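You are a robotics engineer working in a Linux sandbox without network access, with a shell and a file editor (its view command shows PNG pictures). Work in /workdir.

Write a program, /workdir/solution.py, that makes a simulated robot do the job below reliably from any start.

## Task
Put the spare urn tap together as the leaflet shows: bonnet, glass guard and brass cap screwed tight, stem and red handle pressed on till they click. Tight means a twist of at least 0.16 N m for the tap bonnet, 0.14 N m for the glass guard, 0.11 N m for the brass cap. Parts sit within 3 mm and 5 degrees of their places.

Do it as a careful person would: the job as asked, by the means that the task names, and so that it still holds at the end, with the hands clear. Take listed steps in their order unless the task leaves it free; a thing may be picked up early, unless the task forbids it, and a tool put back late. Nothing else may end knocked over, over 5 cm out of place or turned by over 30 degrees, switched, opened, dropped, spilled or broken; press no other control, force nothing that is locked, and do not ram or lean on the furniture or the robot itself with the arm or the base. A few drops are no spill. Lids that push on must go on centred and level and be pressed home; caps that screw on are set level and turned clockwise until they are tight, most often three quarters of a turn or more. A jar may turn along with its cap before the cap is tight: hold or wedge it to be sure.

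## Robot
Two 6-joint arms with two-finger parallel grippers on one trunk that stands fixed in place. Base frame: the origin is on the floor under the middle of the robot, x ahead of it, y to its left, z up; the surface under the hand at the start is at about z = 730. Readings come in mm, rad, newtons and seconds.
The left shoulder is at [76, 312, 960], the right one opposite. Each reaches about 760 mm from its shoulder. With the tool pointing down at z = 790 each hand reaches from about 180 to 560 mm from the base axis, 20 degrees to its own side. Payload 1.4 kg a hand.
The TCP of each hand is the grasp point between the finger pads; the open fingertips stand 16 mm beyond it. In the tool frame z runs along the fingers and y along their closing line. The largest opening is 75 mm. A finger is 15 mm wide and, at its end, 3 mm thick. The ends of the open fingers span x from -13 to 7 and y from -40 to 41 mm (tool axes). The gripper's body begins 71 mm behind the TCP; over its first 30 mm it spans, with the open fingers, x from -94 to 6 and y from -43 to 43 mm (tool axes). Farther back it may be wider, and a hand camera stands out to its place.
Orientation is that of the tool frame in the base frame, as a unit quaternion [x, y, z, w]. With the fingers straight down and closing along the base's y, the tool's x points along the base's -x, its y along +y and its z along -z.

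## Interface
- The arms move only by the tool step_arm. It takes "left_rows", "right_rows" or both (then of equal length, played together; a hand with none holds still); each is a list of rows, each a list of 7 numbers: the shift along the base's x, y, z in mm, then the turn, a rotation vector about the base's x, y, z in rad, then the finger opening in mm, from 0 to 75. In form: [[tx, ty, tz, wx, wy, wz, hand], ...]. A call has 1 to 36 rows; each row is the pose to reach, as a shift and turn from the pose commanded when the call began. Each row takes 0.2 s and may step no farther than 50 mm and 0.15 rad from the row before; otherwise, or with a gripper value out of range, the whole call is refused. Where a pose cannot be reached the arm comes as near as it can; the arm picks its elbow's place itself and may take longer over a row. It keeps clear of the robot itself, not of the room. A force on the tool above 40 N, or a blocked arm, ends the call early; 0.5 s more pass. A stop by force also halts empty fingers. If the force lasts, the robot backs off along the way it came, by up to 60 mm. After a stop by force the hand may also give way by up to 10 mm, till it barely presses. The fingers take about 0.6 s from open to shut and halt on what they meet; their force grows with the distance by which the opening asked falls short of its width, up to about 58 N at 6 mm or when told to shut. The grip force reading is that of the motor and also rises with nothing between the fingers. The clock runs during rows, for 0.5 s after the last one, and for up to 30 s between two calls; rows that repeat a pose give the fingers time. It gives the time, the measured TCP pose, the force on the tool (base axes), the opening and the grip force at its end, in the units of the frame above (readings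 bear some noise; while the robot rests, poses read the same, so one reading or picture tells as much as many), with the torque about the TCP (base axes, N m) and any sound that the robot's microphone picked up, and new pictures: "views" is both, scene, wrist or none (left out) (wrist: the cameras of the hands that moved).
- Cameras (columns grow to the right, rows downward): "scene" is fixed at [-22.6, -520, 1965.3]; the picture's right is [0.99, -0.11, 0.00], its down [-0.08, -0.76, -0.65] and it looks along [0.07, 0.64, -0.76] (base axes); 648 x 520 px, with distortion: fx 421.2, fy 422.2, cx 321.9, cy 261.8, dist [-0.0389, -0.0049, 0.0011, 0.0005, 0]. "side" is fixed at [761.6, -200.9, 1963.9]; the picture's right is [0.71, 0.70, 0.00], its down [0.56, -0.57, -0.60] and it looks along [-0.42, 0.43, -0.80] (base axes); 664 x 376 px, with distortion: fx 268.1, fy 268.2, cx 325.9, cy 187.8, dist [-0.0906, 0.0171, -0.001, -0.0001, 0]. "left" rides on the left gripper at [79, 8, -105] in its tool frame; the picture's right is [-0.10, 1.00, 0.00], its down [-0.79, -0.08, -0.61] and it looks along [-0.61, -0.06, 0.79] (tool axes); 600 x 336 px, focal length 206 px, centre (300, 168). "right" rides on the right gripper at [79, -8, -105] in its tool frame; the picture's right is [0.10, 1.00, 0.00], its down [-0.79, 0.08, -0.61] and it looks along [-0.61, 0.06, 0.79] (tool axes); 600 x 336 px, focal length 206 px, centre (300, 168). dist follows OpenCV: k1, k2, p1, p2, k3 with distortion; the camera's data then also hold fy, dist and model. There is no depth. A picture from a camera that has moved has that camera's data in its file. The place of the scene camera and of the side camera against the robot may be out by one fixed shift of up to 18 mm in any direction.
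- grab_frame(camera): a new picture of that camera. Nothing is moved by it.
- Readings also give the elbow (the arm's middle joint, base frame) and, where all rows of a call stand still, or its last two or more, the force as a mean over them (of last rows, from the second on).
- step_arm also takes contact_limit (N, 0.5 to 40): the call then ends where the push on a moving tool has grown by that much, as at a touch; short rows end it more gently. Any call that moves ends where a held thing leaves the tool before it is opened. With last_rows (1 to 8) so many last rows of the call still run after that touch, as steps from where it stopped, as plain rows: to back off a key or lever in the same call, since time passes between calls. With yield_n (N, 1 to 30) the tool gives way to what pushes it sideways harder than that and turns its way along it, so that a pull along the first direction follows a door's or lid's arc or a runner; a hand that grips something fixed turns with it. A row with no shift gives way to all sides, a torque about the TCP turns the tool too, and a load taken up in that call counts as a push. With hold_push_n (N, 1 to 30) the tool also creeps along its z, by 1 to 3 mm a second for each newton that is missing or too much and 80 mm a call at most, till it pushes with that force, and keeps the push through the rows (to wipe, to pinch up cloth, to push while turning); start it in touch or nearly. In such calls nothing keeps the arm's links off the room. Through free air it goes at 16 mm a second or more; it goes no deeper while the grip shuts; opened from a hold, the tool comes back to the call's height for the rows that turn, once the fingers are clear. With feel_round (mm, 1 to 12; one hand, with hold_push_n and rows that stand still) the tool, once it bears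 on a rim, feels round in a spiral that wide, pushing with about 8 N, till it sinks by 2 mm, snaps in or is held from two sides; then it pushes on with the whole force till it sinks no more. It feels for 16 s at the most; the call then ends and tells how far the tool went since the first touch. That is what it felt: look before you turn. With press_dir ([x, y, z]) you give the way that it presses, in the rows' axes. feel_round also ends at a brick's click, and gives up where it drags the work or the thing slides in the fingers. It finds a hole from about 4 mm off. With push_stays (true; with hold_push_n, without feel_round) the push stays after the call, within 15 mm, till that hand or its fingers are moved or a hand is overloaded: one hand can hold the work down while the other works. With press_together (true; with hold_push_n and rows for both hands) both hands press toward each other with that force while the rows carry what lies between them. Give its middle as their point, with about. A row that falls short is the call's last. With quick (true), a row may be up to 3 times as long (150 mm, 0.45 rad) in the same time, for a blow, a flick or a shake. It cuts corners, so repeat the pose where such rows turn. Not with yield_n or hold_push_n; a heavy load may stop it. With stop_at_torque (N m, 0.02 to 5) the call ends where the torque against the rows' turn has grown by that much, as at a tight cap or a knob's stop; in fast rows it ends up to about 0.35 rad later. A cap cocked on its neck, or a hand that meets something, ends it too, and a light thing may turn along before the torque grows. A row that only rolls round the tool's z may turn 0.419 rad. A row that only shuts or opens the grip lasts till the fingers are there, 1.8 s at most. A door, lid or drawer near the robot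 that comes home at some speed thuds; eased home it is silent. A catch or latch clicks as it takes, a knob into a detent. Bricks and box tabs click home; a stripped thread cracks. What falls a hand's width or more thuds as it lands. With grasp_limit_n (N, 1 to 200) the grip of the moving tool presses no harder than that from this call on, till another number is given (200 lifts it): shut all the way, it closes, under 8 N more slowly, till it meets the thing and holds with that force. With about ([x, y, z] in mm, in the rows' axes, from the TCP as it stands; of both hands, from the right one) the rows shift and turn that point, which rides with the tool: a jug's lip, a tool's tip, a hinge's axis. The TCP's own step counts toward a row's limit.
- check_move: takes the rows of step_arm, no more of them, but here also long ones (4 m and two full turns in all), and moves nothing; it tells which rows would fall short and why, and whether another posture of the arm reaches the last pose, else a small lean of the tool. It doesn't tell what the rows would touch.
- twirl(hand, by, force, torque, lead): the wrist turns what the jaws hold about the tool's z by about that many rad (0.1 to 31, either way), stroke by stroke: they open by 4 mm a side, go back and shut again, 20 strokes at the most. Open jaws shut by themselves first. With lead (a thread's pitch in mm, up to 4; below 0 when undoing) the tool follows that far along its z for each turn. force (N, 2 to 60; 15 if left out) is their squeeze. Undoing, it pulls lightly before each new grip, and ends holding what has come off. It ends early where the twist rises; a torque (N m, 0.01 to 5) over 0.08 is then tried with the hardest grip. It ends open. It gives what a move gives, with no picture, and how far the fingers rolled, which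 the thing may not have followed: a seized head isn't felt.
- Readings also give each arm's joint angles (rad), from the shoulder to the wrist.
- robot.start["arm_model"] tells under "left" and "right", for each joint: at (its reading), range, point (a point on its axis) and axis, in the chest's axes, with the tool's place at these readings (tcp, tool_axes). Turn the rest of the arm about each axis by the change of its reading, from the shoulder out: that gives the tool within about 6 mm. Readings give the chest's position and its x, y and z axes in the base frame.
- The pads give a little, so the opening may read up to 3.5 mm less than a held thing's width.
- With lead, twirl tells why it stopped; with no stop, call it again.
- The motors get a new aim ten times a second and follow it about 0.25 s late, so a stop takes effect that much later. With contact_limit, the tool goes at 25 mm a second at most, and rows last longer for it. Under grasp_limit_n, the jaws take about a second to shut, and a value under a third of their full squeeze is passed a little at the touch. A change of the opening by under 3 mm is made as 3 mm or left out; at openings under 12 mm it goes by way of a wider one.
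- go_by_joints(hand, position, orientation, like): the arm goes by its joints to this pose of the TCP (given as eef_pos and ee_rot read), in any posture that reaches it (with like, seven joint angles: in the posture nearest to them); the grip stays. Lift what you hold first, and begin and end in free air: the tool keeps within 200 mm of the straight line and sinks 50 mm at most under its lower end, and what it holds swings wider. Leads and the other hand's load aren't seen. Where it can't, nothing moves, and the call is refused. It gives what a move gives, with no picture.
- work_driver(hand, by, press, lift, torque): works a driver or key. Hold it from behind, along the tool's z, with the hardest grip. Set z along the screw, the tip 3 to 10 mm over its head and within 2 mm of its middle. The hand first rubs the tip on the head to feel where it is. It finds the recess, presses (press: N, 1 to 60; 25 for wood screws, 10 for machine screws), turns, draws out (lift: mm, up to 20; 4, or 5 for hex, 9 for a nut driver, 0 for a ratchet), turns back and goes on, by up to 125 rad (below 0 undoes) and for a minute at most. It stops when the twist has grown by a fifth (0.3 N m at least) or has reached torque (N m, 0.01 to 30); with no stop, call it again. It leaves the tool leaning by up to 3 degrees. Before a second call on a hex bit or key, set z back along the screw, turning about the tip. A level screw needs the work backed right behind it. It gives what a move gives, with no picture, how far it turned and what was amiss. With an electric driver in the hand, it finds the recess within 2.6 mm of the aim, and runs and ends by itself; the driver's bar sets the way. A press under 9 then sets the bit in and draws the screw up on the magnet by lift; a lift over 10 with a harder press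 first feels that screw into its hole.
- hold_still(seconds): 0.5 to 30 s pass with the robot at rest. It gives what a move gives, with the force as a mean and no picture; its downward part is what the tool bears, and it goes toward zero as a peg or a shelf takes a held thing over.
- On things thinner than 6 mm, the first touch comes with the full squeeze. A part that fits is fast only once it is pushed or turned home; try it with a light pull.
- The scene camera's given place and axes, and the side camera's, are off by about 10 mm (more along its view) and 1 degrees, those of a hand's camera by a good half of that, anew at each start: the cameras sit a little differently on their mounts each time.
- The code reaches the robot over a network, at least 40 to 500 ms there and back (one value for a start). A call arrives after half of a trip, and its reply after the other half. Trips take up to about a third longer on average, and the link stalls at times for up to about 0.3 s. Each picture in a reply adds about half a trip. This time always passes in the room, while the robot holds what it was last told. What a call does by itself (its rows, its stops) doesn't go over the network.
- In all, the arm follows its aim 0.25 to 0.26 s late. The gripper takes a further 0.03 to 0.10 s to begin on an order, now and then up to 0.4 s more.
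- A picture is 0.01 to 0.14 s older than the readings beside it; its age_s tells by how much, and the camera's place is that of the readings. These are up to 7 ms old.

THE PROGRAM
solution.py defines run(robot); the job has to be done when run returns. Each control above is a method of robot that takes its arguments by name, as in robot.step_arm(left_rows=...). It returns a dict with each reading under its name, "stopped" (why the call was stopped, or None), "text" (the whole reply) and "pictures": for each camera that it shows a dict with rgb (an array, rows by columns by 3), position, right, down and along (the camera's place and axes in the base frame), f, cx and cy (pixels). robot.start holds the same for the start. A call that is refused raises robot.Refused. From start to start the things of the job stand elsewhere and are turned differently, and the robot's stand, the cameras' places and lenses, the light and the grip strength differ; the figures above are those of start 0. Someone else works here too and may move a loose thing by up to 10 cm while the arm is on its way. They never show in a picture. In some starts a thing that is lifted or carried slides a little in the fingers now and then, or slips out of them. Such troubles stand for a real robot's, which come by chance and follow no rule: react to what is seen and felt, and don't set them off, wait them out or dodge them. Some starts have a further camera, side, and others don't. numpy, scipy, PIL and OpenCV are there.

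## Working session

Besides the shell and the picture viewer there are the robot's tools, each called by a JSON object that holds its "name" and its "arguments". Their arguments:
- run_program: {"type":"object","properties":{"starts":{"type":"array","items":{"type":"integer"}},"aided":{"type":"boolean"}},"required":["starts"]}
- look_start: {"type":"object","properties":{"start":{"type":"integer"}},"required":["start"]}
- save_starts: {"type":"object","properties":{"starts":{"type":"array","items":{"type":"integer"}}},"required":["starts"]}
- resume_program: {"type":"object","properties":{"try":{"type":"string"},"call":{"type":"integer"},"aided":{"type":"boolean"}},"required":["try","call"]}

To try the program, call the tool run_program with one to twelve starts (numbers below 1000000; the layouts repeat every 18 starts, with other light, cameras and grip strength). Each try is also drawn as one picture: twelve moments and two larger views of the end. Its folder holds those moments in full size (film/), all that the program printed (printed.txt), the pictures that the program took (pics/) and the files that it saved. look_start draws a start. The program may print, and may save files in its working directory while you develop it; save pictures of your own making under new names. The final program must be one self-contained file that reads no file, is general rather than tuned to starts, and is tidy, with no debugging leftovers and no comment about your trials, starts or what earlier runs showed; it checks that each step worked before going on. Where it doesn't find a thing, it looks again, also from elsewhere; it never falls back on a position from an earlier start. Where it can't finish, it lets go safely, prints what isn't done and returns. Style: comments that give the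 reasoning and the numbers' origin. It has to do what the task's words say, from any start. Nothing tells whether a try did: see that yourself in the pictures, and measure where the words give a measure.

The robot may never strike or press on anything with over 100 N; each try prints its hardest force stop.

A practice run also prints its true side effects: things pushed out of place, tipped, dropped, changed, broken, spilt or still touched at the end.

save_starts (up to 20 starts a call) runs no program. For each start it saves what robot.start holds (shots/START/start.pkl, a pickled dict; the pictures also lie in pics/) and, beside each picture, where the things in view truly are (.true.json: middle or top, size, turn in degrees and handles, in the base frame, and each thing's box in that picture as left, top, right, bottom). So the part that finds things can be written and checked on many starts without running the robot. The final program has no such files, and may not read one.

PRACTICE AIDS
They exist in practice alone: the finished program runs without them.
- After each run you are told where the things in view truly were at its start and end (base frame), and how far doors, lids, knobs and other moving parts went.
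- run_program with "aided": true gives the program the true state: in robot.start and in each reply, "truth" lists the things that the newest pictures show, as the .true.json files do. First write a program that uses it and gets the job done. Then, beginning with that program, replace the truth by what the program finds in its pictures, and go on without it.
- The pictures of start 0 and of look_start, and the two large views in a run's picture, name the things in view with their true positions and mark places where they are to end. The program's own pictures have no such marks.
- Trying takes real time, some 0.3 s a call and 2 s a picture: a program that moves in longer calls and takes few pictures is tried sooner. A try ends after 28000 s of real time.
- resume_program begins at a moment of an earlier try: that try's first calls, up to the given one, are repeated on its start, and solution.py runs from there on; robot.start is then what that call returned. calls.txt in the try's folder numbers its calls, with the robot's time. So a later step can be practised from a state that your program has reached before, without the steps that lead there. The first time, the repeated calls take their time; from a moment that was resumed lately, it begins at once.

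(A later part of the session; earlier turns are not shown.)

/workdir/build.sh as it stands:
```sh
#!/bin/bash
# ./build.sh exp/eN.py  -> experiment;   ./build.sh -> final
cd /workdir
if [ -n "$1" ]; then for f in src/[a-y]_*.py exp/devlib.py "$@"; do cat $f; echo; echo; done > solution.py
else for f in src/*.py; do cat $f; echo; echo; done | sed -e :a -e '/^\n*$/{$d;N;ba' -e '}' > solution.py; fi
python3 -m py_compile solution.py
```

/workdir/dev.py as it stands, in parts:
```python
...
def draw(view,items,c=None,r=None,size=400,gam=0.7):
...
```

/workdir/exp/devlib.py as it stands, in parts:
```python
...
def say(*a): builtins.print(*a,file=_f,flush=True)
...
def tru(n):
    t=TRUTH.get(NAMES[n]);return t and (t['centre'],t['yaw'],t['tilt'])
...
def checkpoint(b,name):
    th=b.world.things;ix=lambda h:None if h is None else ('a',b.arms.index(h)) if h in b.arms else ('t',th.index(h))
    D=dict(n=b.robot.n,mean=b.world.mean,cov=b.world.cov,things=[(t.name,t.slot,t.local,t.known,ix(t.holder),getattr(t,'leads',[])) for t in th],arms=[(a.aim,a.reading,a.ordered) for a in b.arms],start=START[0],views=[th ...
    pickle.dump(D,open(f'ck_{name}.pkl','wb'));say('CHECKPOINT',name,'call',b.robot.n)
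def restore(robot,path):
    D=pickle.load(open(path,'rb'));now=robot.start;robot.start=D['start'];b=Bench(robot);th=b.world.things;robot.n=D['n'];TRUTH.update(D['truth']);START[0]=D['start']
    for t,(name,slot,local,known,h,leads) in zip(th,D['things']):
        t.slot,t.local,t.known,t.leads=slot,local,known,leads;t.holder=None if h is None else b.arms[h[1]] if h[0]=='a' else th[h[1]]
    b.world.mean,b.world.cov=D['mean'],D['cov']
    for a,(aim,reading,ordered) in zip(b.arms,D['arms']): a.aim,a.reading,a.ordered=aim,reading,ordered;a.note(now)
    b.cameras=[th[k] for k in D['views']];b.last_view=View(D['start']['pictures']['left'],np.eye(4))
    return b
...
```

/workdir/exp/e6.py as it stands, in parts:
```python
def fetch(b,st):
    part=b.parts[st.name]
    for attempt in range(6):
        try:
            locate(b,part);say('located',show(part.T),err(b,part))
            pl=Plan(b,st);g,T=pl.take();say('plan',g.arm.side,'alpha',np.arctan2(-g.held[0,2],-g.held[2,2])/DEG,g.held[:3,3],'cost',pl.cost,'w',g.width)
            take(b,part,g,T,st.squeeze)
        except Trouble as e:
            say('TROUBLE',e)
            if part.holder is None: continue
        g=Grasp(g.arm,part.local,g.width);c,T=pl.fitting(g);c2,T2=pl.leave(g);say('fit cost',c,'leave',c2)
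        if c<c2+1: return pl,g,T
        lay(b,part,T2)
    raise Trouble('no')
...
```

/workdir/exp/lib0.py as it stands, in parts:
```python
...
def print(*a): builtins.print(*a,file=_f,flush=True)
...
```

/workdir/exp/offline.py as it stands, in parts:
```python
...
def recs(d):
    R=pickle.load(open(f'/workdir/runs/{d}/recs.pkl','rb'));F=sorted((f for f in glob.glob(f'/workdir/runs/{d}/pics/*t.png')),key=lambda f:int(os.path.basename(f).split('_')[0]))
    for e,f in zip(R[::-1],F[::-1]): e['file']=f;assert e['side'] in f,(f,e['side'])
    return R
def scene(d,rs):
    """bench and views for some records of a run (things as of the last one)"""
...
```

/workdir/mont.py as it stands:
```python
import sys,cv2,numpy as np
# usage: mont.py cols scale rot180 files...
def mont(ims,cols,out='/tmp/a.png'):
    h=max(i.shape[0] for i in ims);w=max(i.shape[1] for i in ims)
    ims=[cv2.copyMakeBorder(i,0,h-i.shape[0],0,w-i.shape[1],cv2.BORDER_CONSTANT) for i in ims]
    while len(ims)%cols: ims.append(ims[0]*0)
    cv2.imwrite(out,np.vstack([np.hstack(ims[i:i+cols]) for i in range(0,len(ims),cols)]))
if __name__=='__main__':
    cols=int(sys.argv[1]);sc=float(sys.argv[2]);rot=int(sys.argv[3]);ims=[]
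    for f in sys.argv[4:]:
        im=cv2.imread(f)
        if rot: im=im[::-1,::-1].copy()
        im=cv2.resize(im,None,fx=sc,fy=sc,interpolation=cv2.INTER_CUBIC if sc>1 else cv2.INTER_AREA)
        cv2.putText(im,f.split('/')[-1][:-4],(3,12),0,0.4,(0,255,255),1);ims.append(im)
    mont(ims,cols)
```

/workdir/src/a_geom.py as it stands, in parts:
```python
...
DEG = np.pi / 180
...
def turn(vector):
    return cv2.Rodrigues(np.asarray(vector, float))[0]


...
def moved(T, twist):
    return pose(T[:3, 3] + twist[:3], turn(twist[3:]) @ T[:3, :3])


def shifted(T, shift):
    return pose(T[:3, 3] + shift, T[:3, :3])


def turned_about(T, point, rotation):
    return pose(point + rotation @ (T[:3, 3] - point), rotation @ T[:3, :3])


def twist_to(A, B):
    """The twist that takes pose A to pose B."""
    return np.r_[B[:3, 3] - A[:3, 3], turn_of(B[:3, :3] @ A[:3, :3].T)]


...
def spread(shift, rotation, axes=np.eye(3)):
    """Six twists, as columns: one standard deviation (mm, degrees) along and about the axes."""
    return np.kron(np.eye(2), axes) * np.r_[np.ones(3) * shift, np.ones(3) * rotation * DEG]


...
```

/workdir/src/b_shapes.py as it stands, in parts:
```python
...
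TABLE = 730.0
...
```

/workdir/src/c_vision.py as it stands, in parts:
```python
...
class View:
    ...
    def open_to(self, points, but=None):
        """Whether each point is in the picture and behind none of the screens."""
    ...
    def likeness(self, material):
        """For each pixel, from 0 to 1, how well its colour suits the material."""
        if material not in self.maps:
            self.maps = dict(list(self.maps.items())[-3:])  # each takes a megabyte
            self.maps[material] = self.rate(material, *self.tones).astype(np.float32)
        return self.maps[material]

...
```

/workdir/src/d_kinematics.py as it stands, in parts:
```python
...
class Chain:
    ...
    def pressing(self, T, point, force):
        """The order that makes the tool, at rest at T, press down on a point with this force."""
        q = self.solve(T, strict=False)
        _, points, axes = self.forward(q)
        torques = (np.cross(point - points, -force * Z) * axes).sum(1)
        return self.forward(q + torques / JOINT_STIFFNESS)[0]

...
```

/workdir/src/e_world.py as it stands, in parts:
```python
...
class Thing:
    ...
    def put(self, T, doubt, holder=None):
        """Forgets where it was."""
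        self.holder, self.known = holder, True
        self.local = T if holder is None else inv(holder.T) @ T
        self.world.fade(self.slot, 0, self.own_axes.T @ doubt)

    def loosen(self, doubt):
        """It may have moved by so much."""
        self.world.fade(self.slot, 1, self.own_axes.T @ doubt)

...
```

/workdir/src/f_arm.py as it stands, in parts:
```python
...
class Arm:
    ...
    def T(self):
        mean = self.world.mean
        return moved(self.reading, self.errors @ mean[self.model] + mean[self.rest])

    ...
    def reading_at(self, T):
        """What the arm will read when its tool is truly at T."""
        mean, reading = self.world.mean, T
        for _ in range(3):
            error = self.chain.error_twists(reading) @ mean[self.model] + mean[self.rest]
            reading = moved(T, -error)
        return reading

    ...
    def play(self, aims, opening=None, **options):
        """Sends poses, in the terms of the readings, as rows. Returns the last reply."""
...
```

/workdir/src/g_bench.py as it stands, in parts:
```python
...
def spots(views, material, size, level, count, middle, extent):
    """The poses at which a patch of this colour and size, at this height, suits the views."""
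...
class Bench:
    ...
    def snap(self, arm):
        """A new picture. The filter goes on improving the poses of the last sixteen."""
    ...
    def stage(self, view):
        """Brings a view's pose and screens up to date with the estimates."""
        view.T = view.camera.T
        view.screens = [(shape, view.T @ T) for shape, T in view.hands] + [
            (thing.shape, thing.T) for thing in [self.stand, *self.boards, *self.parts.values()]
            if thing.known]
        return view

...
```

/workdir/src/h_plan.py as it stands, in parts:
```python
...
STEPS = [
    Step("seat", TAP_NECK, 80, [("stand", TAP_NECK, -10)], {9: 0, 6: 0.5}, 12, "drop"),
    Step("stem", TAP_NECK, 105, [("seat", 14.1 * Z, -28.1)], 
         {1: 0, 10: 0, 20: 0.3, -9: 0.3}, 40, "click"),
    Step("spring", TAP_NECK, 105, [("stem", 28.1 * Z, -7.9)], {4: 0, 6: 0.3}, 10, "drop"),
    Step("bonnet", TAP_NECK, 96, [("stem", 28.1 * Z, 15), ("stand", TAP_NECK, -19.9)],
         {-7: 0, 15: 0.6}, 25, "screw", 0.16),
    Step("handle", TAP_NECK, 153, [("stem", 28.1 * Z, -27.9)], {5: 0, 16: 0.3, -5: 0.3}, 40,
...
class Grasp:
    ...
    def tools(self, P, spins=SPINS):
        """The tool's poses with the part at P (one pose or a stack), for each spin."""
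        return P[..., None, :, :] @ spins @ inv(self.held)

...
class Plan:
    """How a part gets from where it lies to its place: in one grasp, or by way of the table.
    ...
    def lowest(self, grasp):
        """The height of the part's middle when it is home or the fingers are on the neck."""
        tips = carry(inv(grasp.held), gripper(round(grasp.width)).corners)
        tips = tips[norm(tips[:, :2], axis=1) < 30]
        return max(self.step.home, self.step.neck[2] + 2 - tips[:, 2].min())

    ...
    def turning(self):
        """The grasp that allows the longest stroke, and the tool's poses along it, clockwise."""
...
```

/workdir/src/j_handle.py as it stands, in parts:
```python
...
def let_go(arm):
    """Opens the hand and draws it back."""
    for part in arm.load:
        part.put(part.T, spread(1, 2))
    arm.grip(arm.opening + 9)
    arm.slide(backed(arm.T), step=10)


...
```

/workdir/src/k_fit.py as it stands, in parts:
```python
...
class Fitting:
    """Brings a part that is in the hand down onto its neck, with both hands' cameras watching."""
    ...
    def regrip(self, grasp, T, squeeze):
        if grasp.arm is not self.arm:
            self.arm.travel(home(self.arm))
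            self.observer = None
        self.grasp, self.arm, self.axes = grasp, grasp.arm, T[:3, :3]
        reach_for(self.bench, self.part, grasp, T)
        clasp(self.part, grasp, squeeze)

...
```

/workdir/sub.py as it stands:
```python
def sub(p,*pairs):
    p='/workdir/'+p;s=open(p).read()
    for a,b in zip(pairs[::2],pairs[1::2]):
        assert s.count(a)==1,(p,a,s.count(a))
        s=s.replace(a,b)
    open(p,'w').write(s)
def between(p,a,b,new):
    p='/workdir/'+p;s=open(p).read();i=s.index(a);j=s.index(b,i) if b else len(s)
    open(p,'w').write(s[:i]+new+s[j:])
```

View /tmp/a.png

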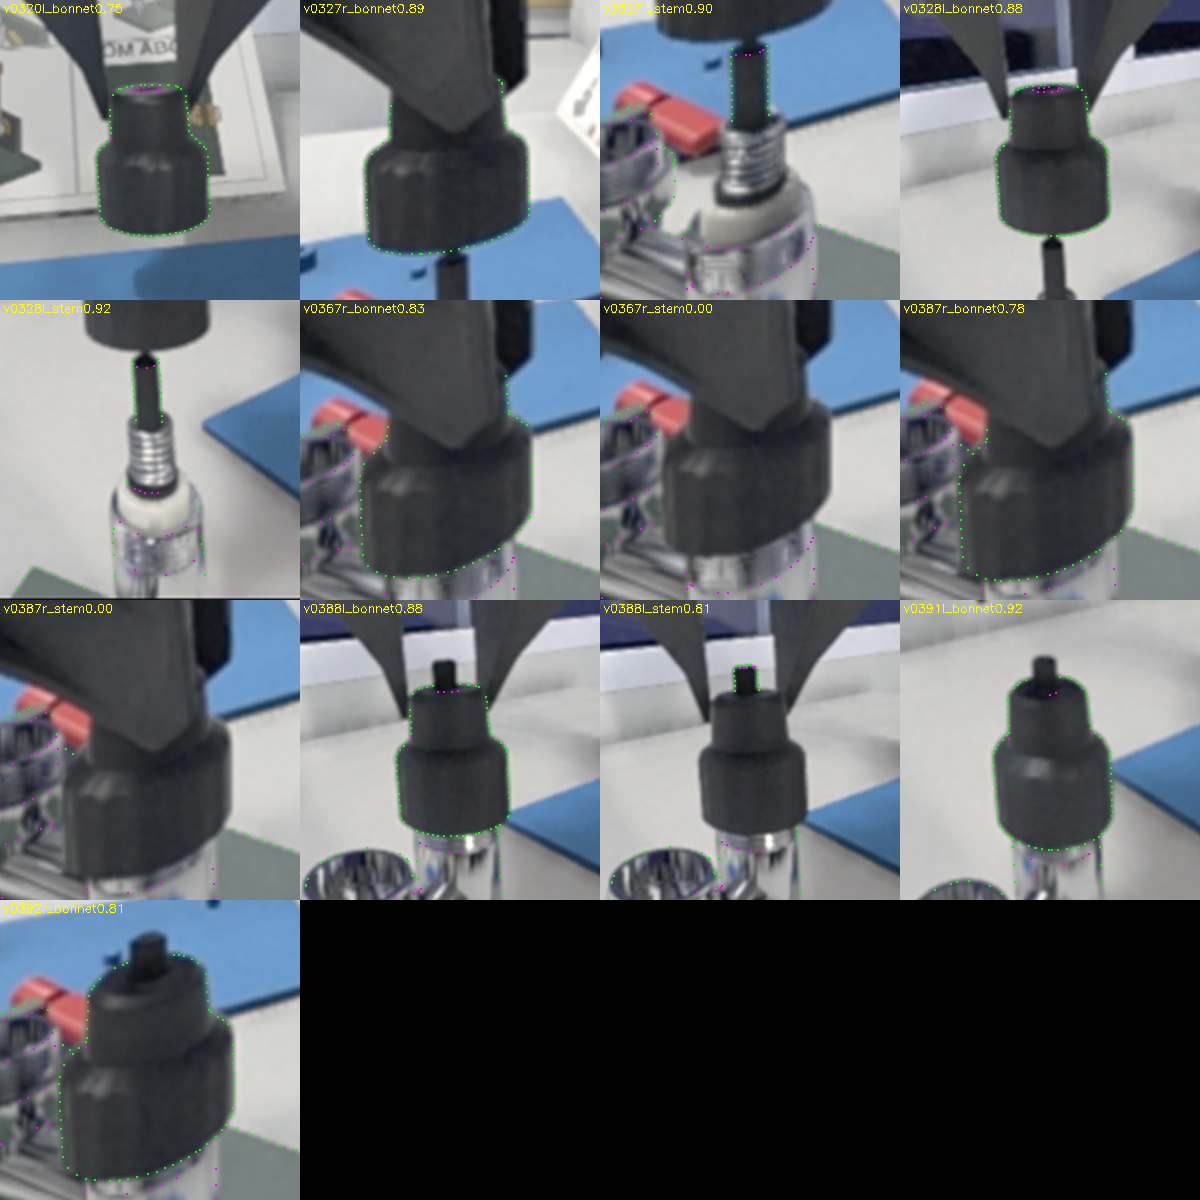

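```bash
cd /workdir && python3 - <<'E'
from sub import *
sub('src/h_plan.py','''        """The height of the part's middle when it is home or the fingers are on the neck."""
''','''        """The height of the part's middle when it is home or the fingers are on the neck."""
        if self.step.finish == "screw":  # it goes over its neck
            return self.step.home
''','{-7: 0, 15: 0.6}','{-7: 0, 17: 1}')
E
cat > exp/e9.py <<'E'
def main(robot):
    b=restore(robot,'/workdir/runs/013_start10/ck_bonnet.pkl')
    st=STEPS[3];pl=Plan(b,st);t0=time.time();g,tools=pl.turning();say('turning',g.arm.side,np.arctan2(-g.held[0,2],-g.held[2,2])/DEG,g.held[:3,3],g.width,len(tools),time.time()-t0)
    f=Fitting(pl,g,tools[0]);a=g.arm;part=f.part
    for stroke in range(8):
        f.regrip(g,tools[0],200)
        T0=a.T;c=part.place;lead=twist_to(a.reading_at(T0),a.aim)
        def order(deg,F):
            P=turned_about(T0,c,turn(-deg*DEG*Z));R=moved(a.reading_at(P),lead)
            return a.chain.pressing(R,R[:3,3]+c-P[:3,3],F)
        a.play([order(0,3),order(0,6)]);say('turn start',a.force,a.torque)
        for d in range(10,10*len(tools)-9,10):
            r=a.play([order(d-5,6),order(d,6)]);b.snap(a)
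            say('turn',stroke,d,a.force,a.torque,tru('bonnet'),'lagz',round(twist_to(a.aim,a.reading)[5]/DEG,1),r['stopped'] or '',r['text'].partition('heard')[2][:20])
            if 'heard' in r['text'] or r['stopped']: return
        a.play([order(d,0)]);part.loosen(spread([0,0,1],0));let_go(a)
E
./build.sh exp/e6.py exp/e9.py; tail -3 runs/013_start10/calls.txt
```

```text
390 440.1 s step_arm
391 440.2 s grab_frame
392 440.4 s grab_frame
```

{"name": "resume_program", "arguments": {"try": "013_start10", "call": 392, "aided": true}}

```text
start 10: the program ran to its end; ended at 709 s after 337 calls; force stops 0; side effects: none; picture: runs/014_start10/film.png
truly, at the start (base frame, mm): tap service stand middle [537.0, 27.0, 776.0], turned 32.0 degrees; silicone seat middle [500.0, 183.0, 752.0], turned -45.0 degrees; tap spring middle [574.0, 300.0, 746.0], turned 26.0 degrees; rubber bush middle [543.0, -289.0, 741.0], turned 6.0 degrees; sight glass tube middle [529.0, -240.0, 783.0], turned -90.0 degrees; tap stem middle [672.0, 289.0, 743.0], turned -15.0 degrees; tap bonnet middle [635.0, 246.0, 758.0], turned -180.0 degrees; red tap handle middle [549.0, 187.0, 745.0], turned 30.0 degrees; glass guard middle [533.0, -172.0, 752.0], turned -27.0 degrees; brass cap middle [487.0, -271.0, 746.0], turned 154.0 degrees; first tap parts board middle [568.0, 250.0, 740.0], turned -90.0 degrees
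truly, at the end (base frame, mm): tap service stand middle [537.0, 26.0, 776.0], turned 32.0 degrees; rubber bush middle [543.0, -289.0, 741.0], turned 6.0 degrees; sight glass tube middle [529.0, -240.0, 783.0], turned -90.0 degrees; tap stem middle [558.0, -5.0, 835.0], turned 173.0 degrees; tap bonnet middle [558.0, -6.0, 829.0], turned -11.0 degrees; red tap handle middle [549.0, 187.0, 745.0], turned 30.0 degrees; glass guard middle [533.0, -172.0, 752.0], turned -27.0 degrees; brass cap middle [487.0, -271.0, 746.0], turned 154.0 degrees; second tap parts board middle [574.0, -200.0, 744.0], turned -90.0 degrees; first tap parts board middle [568.0, 250.0, 740.0], turned -90.0 degrees; tap leaflet middle [816.0, 373.0, 863.0], turned -91.0 degrees
```

```bash
cd /workdir && grep -a "^turn\|Trouble\|Error\|^real" runs/014_start10/out.txt | sed 's/  */ /g' | cut -c1-120 | head -100
```

```text
turning left 52.499999999999986 [-7.05 0. 3.74] 35.247776919270535 12 0.11489152908325195
turn start [-0.7 -0.2 7.2] [-0.26 -0.13 -0.07]
turn 0 10 [-1.2 -0.9 8.2] [-0.22 -0.04 0.06] ([558.0, -6.0, 834.0], 145.0, 0) lagz 2.2 
turn 0 20 [ 0. -2.9 8.5] [-0.12 0.07 0.08] ([558.0, -6.0, 834.0], 135.0, 0) lagz 1.7 
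turn 0 30 [-1.6 -0.7 8.7] [-0.25 0.09 0.07] ([558.0, -6.0, 834.0], 125.0, 0) lagz 1.9 
turn 0 40 [-2. -0.1 8.9] [-0.17 -0.1 0.1 ] ([558.0, -6.0, 834.0], 115.0, 0) lagz 1.5 
turn 0 50 [-3.4 0.9 9.4] [-0.34 -0.28 0.08] ([558.0, -6.0, 834.0], 105.0, 0) lagz 1.6 
turn 0 60 [0.9 0.5 6.2] [-0.1 0.11 0.09] ([558.0, -6.0, 834.0], 95.0, 0) lagz 0.8 
turn 0 70 [-4.1 1.2 5.5] [-0.01 -0.02 0.08] ([558.0, -6.0, 834.0], 85.0, 0) lagz 0.4 
turn 0 80 [-5.3 2.2 7.2] [0. 0.01 0.09] ([558.0, -6.0, 834.0], 75.0, 0) lagz 0.2 
turn 0 90 [2. 1.6 9.2] [0.1 0.14 0.13] ([558.0, -6.0, 833.0], 64.0, 0) lagz -0.5 
turn 0 100 [-7. 2.5 7.6] [-0.12 -0.28 0.08] ([558.0, -6.0, 833.0], 54.0, 0) lagz -0.8 
turn 0 110 [-6.4 2.6 5.4] [-0.27 -0.25 0.07] ([558.0, -6.0, 833.0], 44.0, 0) lagz -0.7 
turn start [ 5.3 -5.1 4.9] [0.18 0.24 0.08]
turn 1 10 [ 4. -4.6 4.8] [0.06 0.15 0.05] ([558.0, -6.0, 833.0], 34.0, 0) lagz 1.0 
turn 1 20 [ 5.1 -4.9 3.2] [0.06 0.04 0.09] ([558.0, -6.0, 833.0], 25.0, 0) lagz 1.5 
turn 1 30 [ 4.7 -4. 2.3] [ 0.01 -0.03 0.09] ([558.0, -6.0, 833.0], 15.0, 0) lagz 1.4 
turn 1 40 [ 0.2 -2.4 3.6] [-0.17 -0.37 0.08] ([558.0, -6.0, 833.0], 5.0, 0) lagz 0.9 
turn 1 50 [ 1.9 -1.1 3.4] [-0.23 -0.39 0.09] ([558.0, -6.0, 833.0], -5.0, 0) lagz 1.0 
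turn 1 60 [-1.7 -0.9 1.6] [-0.09 -0.08 0.1 ] ([558.0, -6.0, 833.0], -15.0, 0) lagz 0.4 
turn 1 70 [-0.3 -2. 1.1] [-0.04 -0.09 0.07] ([558.0, -6.0, 833.0], -26.0, 0) lagz 0.1 
turn 1 80 [ 0. -2.6 0.5] [0.24 0.3 0.07] ([558.0, -6.0, 833.0], -35.0, 0) lagz 0.3 
turn 1 90 [-5.2 0.3 3.2] [-0.13 -0.38 0.1 ] ([558.0, -6.0, 833.0], -46.0, 0) lagz -0.9 
turn 1 100 [-4.3 -0.5 0.8] [-0.19 -0.04 0.05] ([558.0, -6.0, 833.0], -56.0, 0) lagz -0.4 
turn 1 110 [-4.4 -0.8 1.4] [-0.12 -0.05 0.06] ([558.0, -6.0, 833.0], -66.0, 0) lagz -0.8 
turn start [-4.9 3.9 5.1] [-0.01 -0.27 -0.06]
turn 2 10 [ 2.2 -2.8 6.6] [-0.04 0.18 0.1 ] ([558.0, -6.0, 833.0], -76.0, 0) lagz 1.5 
turn 2 20 [ 1.7 -3.6 6.7] [0.09 0.07 0.09] ([558.0, -6.0, 833.0], -86.0, 0) lagz 1.5 
turn 2 30 [ 0.9 -2.3 7.5] [0.07 0.05 0.09] ([558.0, -6.0, 833.0], -96.0, 0) lagz 1.1 
turn 2 40 [-1.4 0.1 6.8] [ 0. -0.02 0.1 ] ([558.0, -6.0, 833.0], -106.0, 0) lagz 0.8 
turn 2 50 [-6.1 3.2 8.9] [ 0.06 -0.06 0.11] ([558.0, -6.0, 832.0], -117.0, 0) lagz 0.4 
turn 2 60 [-2. 0.6 4.3] [ 0.01 -0.04 0.12] ([558.0, -6.0, 832.0], -126.0, 0) lagz 0.3 
turn 2 70 [-4.3 2.2 4.9] [-0.12 -0.27 0.05] ([558.0, -6.0, 832.0], -136.0, 0) lagz -0.0 
turn 2 80 [-0.9 -1.9 4. ] [0.11 0.19 0.06] ([558.0, -6.0, 832.0], -146.0, 0) lagz 0.1 
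turn 2 90 [-5.3 1.5 6.2] [ 0.09 -0.05 0.04] ([558.0, -6.0, 832.0], -157.0, 0) lagz -0.4 
turn 2 100 [-4.8 1.3 4. ] [-0.12 -0.14 0.04] ([558.0, -6.0, 832.0], -166.0, 0) lagz -0.3 
turn 2 110 [-5.5 2.4 3.6] [-0.22 -0.02 0.06] ([558.0, -6.0, 832.0], -177.0, 0) lagz -0.6 
turn start [ 4.8 -5.2 6.7] [0.17 0.18 0.04]
turn 3 10 [ 1.7 -3.7 6.5] [-0.04 0.12 0.03] ([558.0, -6.0, 832.0], 174.0, 0) lagz 1.7 
turn 3 20 [-1.4 0.9 5.8] [-0.2 -0.13 0.08] ([558.0, -6.0, 832.0], 165.0, 0) lagz 1.9 
turn 3 30 [-2.2 -0.5 8.7] [-0.18 -0.27 0.06] ([558.0, -6.0, 832.0], 155.0, 0) lagz 2.0 
turn 3 40 [-3.9 0.1 8.6] [-0.22 -0.31 0.08] ([558.0, -6.0, 832.0], 144.0, 0) lagz 1.2 
turn 3 50 [-0.1 -0.6 7.3] [-0.02 0.06 0.11] ([558.0, -6.0, 832.0], 135.0, 0) lagz 1.0 
turn 3 60 [-3.7 2.8 6.8] [-0.03 -0.08 0.09] ([558.0, -6.0, 832.0], 124.0, 0) lagz 0.6 
turn 3 70 [-3.3 1. 4.7] [-0.01 -0.14 0.09] ([558.0, -6.0, 832.0], 114.0, 0) lagz 0.0 
turn 3 80 [-2.8 1.6 3.6] [-0.17 -0.07 0.04] ([558.0, -6.0, 832.0], 104.0, 0) lagz -0.1 
turn 3 90 [-5.2 1.8 4.6] [-0.23 -0.16 0.08] ([558.0, -6.0, 832.0], 94.0, 0) lagz -0.4 
turn 3 100 [-4.3 1.4 4.3] [-0.09 0. 0.1 ] ([558.0, -6.0, 832.0], 85.0, 0) lagz -0.1 
turn 3 110 [-5.7 1.5 4.5] [-0.18 0.03 0.1 ] ([558.0, -6.0, 832.0], 75.0, 0) lagz -0.0 
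turn start [ 5.5 -6.3 3.4] [0.26 0.08 0.06]
turn 4 10 [ 4. -4.5 4.4] [0.04 0.2 0.06] ([558.0, -6.0, 831.0], 61.0, 0) lagz 1.0 
turn 4 20 [ 2.6 -3.2 4.5] [ 0. -0.17 0.09] ([558.0, -6.0, 831.0], 51.0, 0) lagz 1.2 
turn 4 30 [ 1.5 -1.5 5. ] [-0.07 -0.08 0.09] ([558.0, -6.0, 831.0], 42.0, 0) lagz 1.4 
turn 4 40 [ 5.5 -3.8 2.6] [0.09 0.13 0.11] ([558.0, -6.0, 831.0], 31.0, 0) lagz 0.5 
turn 4 50 [ 2.8 -2.2 4.8] [0. 0.06 0.08] ([558.0, -6.0, 831.0], 21.0, 0) lagz 0.7 
turn 4 60 [ 1.4 -2.3 -0.1] [-0.03 -0.04 0.06] ([558.0, -6.0, 831.0], 11.0, 0) lagz 0.5 
turn 4 70 [ 0.4 -2.2 -0.3] [-0.18 -0.11 0.09] ([558.0, -6.0, 831.0], 1.0, 0) lagz 0.4 
turn 4 80 [-1.5 -2. 0.3] [-0.14 -0.08 0.09] ([558.0, -6.0, 831.0], -8.0, 0) lagz 0.4 
turn 4 90 [-2.3 0.1 0.9] [-0.29 -0.12 0.1 ] ([558.0, -6.0, 831.0], -19.0, 0) lagz -0.4 
turn 4 100 [-2.8 -2.8 2.1] [0.08 0.07 0.1 ] ([558.0, -6.0, 831.0], -29.0, 0) lagz -0.1 
turn 4 110 [-8.2 1.8 2.3] [-0.36 -0.21 0.09] ([558.0, -6.0, 831.0], -40.0, 0) lagz -0.9 
turn start [ 3. -3.2 8. ] [0.05 0.25 0.06]
turn 5 10 [-1.8 1.7 4.3] [ 0.09 -0.19 0.07] ([558.0, -6.0, 831.0], -50.0, 0) lagz 1.4 
turn 5 20 [ 0.7 -1.9 7.1] [-0.08 -0.18 0.07] ([558.0, -6.0, 831.0], -59.0, 0) lagz 1.8 
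turn 5 30 [-1. -1.5 7.9] [-0.24 -0.16 0.11] ([558.0, -6.0, 831.0], -69.0, 0) lagz 1.8 
turn 5 40 [-0.2 0.5 4.5] [-0.02 -0.08 0.09] ([558.0, -6.0, 831.0], -80.0, 0) lagz 0.9 
turn 5 50 [ 4.3 -2.5 4.9] [-0.04 0. 0.12] ([558.0, -6.0, 831.0], -90.0, 0) lagz 0.9 
turn 5 60 [-1. 0. 4.] [-0.04 -0.07 0.07] ([558.0, -6.0, 831.0], -100.0, 0) lagz 0.6 
turn 5 70 [-4.3 2.9 6.9] [-0.12 -0.17 0.06] ([558.0, -6.0, 831.0], -110.0, 0) lagz 0.1 
turn 5 80 [-2.7 0.9 7.9] [0.14 0.19 0.05] ([558.0, -6.0, 830.0], -119.0, 0) lagz 0.3 
turn 5 90 [-3.5 2.1 5.7] [-0.16 0. 0.09] ([558.0, -6.0, 830.0], -129.0, 0) lagz 0.1 
turn 5 100 [-7.5 2.6 6.4] [-0.14 -0.14 0.09] ([558.0, -6.0, 830.0], -140.0, 0) lagz -0.3 
turn 5 110 [ 4.3 -1.1 8. ] [0.22 0.21 0.05] ([558.0, -6.0, 830.0], -150.0, 0) lagz -0.3 
turn start [-3.6 3.9 5.4] [-0.03 -0.18 -0.03]
turn 6 10 [ 1.7 -3.6 7.4] [-0.07 0.12 0.06] ([558.0, -6.0, 830.0], -159.0, 0) lagz 1.9 
turn 6 20 [ 2. -4.3 5.8] [-0.06 -0.21 0.1 ] ([558.0, -6.0, 830.0], -169.0, 0) lagz 1.6 
turn 6 30 [-1.3 -0.8 8.7] [-0.31 -0.25 0.09] ([558.0, -6.0, 830.0], -179.0, 0) lagz 1.9 
turn 6 40 [-0.5 0.4 8.3] [-0.1 -0.13 0.09] ([558.0, -6.0, 830.0], 171.0, 0) lagz 1.5 
turn 6 50 [-3.2 1.3 11.7] [-0.07 -0.24 0.09] ([558.0, -6.0, 830.0], 161.0, 0) lagz 0.7 
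turn 6 60 [-2.8 1.4 6. ] [-0.02 -0.16 0.11] ([558.0, -6.0, 830.0], 151.0, 0) lagz 0.6 
turn 6 70 [-6.5 1.7 6.6] [-0.17 -0.2 0.01] ([558.0, -6.0, 830.0], 141.0, 0) lagz 0.0 
turn 6 80 [-3.4 -0.4 7.6] [0.17 0.1 0.1 ] ([558.0, -6.0, 830.0], 131.0, 0) lagz -0.3 
turn 6 90 [-2.3 0.3 5.6] [-0.04 -0.14 0.05] ([558.0, -6.0, 830.0], 120.0, 0) lagz -0.7 
turn 6 100 [-6.8 1.1 6.5] [ 0.02 -0.11 0.07] ([558.0, -6.0, 830.0], 110.0, 0) lagz -0.7 
turn 6 110 [-7.2 1.4 7.2] [ 0.11 -0.16 0.06] ([558.0, -6.0, 830.0], 100.0, 0) lagz -0.7 
turn start [ 0.5 -1.5 5.1] [0.23 0.05 0.01]
turn 7 10 [ 4. -3. 6.9] [-0.05 0.32 0.11] ([558.0, -6.0, 830.0], 89.0, 0) lagz 1.4 
turn 7 20 [ 1.4 -3. 7. ] [-0.06 0.35 0.09] ([558.0, -6.0, 830.0], 79.0, 0) lagz 1.3 
turn 7 30 [ 0.4 -2.8 6.9] [-0.15 -0.08 0.14] ([558.0, -6.0, 830.0], 70.0, 0) lagz 1.5 
turn 7 40 [-1.8 -0.9 7. ] [-0.14 -0.29 0.11] ([558.0, -6.0, 829.0], 59.0, 0) lagz 0.9 
turn 7 50 [ 0.8 -1.2 6.7] [ 0.01 -0.01 0.1 ] ([558.0, -6.0, 829.0], 49.0, 0) lagz 0.7 
turn 7 60 [ 2.9 -3.1 2.8] [0.11 0.33 0.06] ([558.0, -6.0, 829.0], 40.0, 0) lagz 0.8 
turn 7 70 [-3.5 0.7 4. ] [-0.09 -0.1 0.08] ([558.0, -6.0, 829.0], 29.0, 0) lagz 0.2 
turn 7 80 [-3.2 0.9 6.1] [0.07 0. 0.11] ([558.0, -6.0, 829.0], 20.0, 0) lagz 0.2 
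turn 7 90 [-4.7 1.6 4.9] [ 0.01 -0.08 0.09] ([558.0, -6.0, 829.0], 10.0, 0) lagz -0.2 
turn 7 100 [-5.8 1.9 6.2] [ 0.03 -0.17 0.07] ([558.0, -6.0, 829.0], -1.0, 0) lagz -0.5 
turn 7 110 [-6.2 2.4 3.9] [-0.15 -0.03 0.07] ([558.0, -6.0, 829.0], -11.0, 0) lagz -0.8 
real 321 cpu 9 MB 128
```

```bash
cd /workdir && tail -2 runs/014_start10/calls.txt
python3 - <<'E'
from sub import *
sub('exp/e9.py',"    st=STEPS[3];","    for a in b.arms: a.aim=a.reading\n    p=b.parts['bonnet'];p.put(shifted(p.T,-4.5*Z),spread([.3,.3,1],.5),b.stand)\n    st=STEPS[3];","range(8)","range(6)",
"            if 'heard' in r['text'] or r['stopped']: return\n","            if 'heard' in r['text'] or r['stopped']: return\n            if a.torque[2]>0.2: hi+=1\n            if hi>14: return\n","    f=Fitting(","    hi=0;f=Fitting(",
"part.loosen(spread([0,0,1],0));let_go(a)","part.loosen(spread([0,0,1],0));let_go(a);checkpoint(b,f's{stroke}')")
E
./build.sh exp/e6.py exp/e9.py
```

```text
728 707.4 s step_arm
729 709.0 s step_arm
```

{"name": "resume_program", "arguments": {"try": "014_start10", "call": 729, "aided": true}}

```text
start 10: the program ran to its end; ended at 812 s after 126 calls; force stops 0; side effects: tap bonnet is still touched; picture: runs/015_start10/film.png
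truly, at the start (base frame, mm): tap service stand middle [537.0, 27.0, 776.0], turned 32.0 degrees; silicone seat middle [500.0, 183.0, 752.0], turned -45.0 degrees; tap spring middle [574.0, 300.0, 746.0], turned 26.0 degrees; rubber bush middle [543.0, -289.0, 741.0], turned 6.0 degrees; sight glass tube middle [529.0, -240.0, 783.0], turned -90.0 degrees; tap stem middle [672.0, 289.0, 743.0], turned -15.0 degrees; tap bonnet middle [635.0, 246.0, 758.0], turned -180.0 degrees; red tap handle middle [549.0, 187.0, 745.0], turned 30.0 degrees; glass guard middle [533.0, -172.0, 752.0], turned -27.0 degrees; brass cap middle [487.0, -271.0, 746.0], turned 154.0 degrees; first tap parts board middle [568.0, 250.0, 740.0], turned -90.0 degrees
truly, at the end (base frame, mm): tap service stand middle [526.0, 35.0, 776.0], turned 20.0 degrees; rubber bush middle [543.0, -289.0, 741.0], turned 6.0 degrees; sight glass tube middle [529.0, -240.0, 783.0], turned -90.0 degrees; tap stem middle [539.0, -1.0, 835.0], turned 160.0 degrees; tap bonnet middle [539.0, -1.0, 828.0], turned 140.0 degrees; glass guard middle [533.0, -172.0, 752.0], turned -27.0 degrees; brass cap middle [487.0, -271.0, 746.0], turned 154.0 degrees; second tap parts board middle [574.0, -200.0, 744.0], turned -90.0 degrees; first tap parts board middle [568.0, 250.0, 740.0], turned -90.0 degrees
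```

```bash
cd /workdir && grep -a "^turn\|Trouble\|Error\|^real\|CHECK" runs/015_start10/out.txt | sed 's/  */ /g' | cut -c1-120 | tail -32
```

```text
turn 0 70 [-1.8 0.8 3.5] [-0.16 -0.09 0.05] ([558.0, -6.0, 829.0], -81.0, 0) lagz -0.3 
turn 0 80 [-5.2 2.3 5.7] [-0.25 -0.27 0.11] ([558.0, -6.0, 829.0], -91.0, 0) lagz -0.2 
turn 0 90 [-2.4 -0.7 4.9] [0.14 0.08 0.07] ([558.0, -6.0, 829.0], -101.0, 0) lagz -0.2 
turn 0 100 [-4.4 1.4 8.1] [ 0.19 -0.06 0.1 ] ([558.0, -6.0, 829.0], -111.0, 0) lagz -0.6 
turn 0 110 [-6. 1. 5.9] [-0.17 -0.12 0.02] ([558.0, -6.0, 828.0], -122.0, 0) lagz -1.0 
CHECKPOINT s0 call 435
turn start [-5.2 5.6 6.7] [-0.16 -0.32 -0.03]
turn 1 10 [ 2.3 -4.1 5.2] [ 0.08 -0.04 0.06] ([558.0, -6.0, 828.0], -132.0, 0) lagz 1.4 
turn 1 20 [ 0.9 -2.8 7.8] [-0.01 -0.06 0.07] ([558.0, -6.0, 828.0], -141.0, 0) lagz 1.4 
turn 1 30 [-2. -0.7 10.3] [ 0.04 -0.17 0.1 ] ([558.0, -6.0, 828.0], -151.0, 0) lagz 1.2 
turn 1 40 [-2.9 0.4 9.5] [-0.06 -0.17 0.11] ([558.0, -6.0, 828.0], -161.0, 0) lagz 0.9 
turn 1 50 [ 0.7 -0.5 8.9] [0.13 0.1 0.1 ] ([558.0, -6.0, 828.0], -171.0, 0) lagz 0.7 
turn 1 60 [-0.8 0.2 9.4] [0.22 0.1 0.11] ([558.0, -6.0, 828.0], 179.0, 0) lagz 0.0 
turn 1 70 [-4.3 0.3 7.4] [0.18 0. 0.18] ([558.0, -6.0, 828.0], 169.0, 0) lagz -0.1 
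turn 1 80 [-7.3 2.1 7. ] [ 0.13 -0.36 0.29] ([558.0, -6.0, 828.0], 159.0, 0) lagz -0.3 
turn 1 90 [-4.3 1. 6.6] [ 0.09 -0.11 0.37] ([558.0, -6.0, 828.0], 153.0, 0) lagz 0.3 
turn 1 100 [-8.2 -1. 6.3] [ 0.22 -0.49 1.09] ([558.0, -6.0, 828.0], 153.0, 0) lagz 1.3 
turn 1 110 [-5.8 -1.4 5.1] [0.11 0.04 0.57] ([558.0, -6.0, 828.0], 153.0, 0) lagz 1.3 
CHECKPOINT s1 call 478
turn start [ 2.6 -3.9 8.7] [0.02 0.39 0.01]
turn 2 10 [ 3.5 -6.6 5.4] [0.49 0.57 1.21] ([558.0, -6.0, 828.0], 153.0, 0) lagz 3.2 
turn 2 20 [ 1.5 -2.4 4.6] [0.13 0.13 0.95] ([558.0, -6.0, 828.0], 153.0, 0) lagz 4.0 
turn 2 30 [ 4. -4.4 4.7] [0.06 0.19 0.46] ([558.0, -6.0, 828.0], 153.0, 0) lagz 1.9 
turn 2 40 [ 4.3 -7.4 3.4] [0.52 0.11 1.21] ([557.0, -6.0, 828.0], 152.0, 0) lagz 3.4 
turn 2 50 [ 5.1 -7.2 1.8] [0.27 0.03 1.09] ([555.0, -5.0, 828.0], 151.0, 0) lagz 3.6 
turn 2 60 [ 1.5 -5.2 -1. ] [0. 0.02 0.6 ] ([553.0, -5.0, 828.0], 149.0, 0) lagz 2.1 
turn 2 70 [ 0.9 -6.1 0.4] [ 0.02 -0.09 0.77] ([548.0, -4.0, 828.0], 147.0, 0) lagz 1.6 
turn 2 80 [-1.5 -7.4 2.5] [ 0.2 -0.21 0.98] ([545.0, -4.0, 828.0], 145.0, 0) lagz 1.4 
turn 2 90 [-6.1 -6.9 3.3] [ 0.15 -0.34 0.94] ([542.0, -3.0, 828.0], 143.0, 0) lagz 0.3 
turn 2 100 [-7.9 -8.3 3. ] [ 0.16 -0.33 0.9 ] ([541.0, -2.0, 828.0], 142.0, 0) lagz -0.9 
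turn 2 110 [-10.5 -8.3 1. ] [ 0.2 -0.38 0.79] ([539.0, -1.0, 828.0], 140.0, 0) lagz -1.1 
real 134 cpu 5 MB 123
```

```bash
cd /workdir
export OMP_NUM_THREADS=1; cat > /tmp/t.py <<'E'
exec(open('/workdir/exp/offline.py').read())
d='013_start8';R=recs(d);rs=[r for r in R if r['n']<=48][-14:];b,vs=scene(d,rs);p=b.parts['spring'];p.known=False
c=np.array([427,298,746.])
for v in vs: b.stage(v)
for lv in (TABLE+6+6.5,TABLE+6+8):
    print([T[:3,3].round() for T in spots(vs,'chrome',(13,13),lv,8,*b.AREA)])
ims=[]
for v in vs:
    if v.open_to(c[None])[0]:
        o=draw(v,[],c,25,200);v2=copy(v);v2.image=np.dstack([v.likeness('chrome')]*3);ims+=[o,draw(v2,[],c,25,200)]
from mont import mont
mont(ims,6)
E
python3 /tmp/t.py
```

```text
[array([411., 321., 742.]), array([563., -39., 742.]), array([411., 305., 742.]), array([543., -41., 742.]), array([429., 297., 742.]), array([489., 334., 742.]), array([ 615., -238.,  742.]), array([528., -39., 742.])]
[array([411., 318., 744.]), array([429., 297., 744.]), array([541., -43., 744.]), array([563., -39., 744.]), array([411., 303., 744.]), array([ 615., -238.,  744.]), array([489., 334., 744.]), array([686., 169., 744.])]
```

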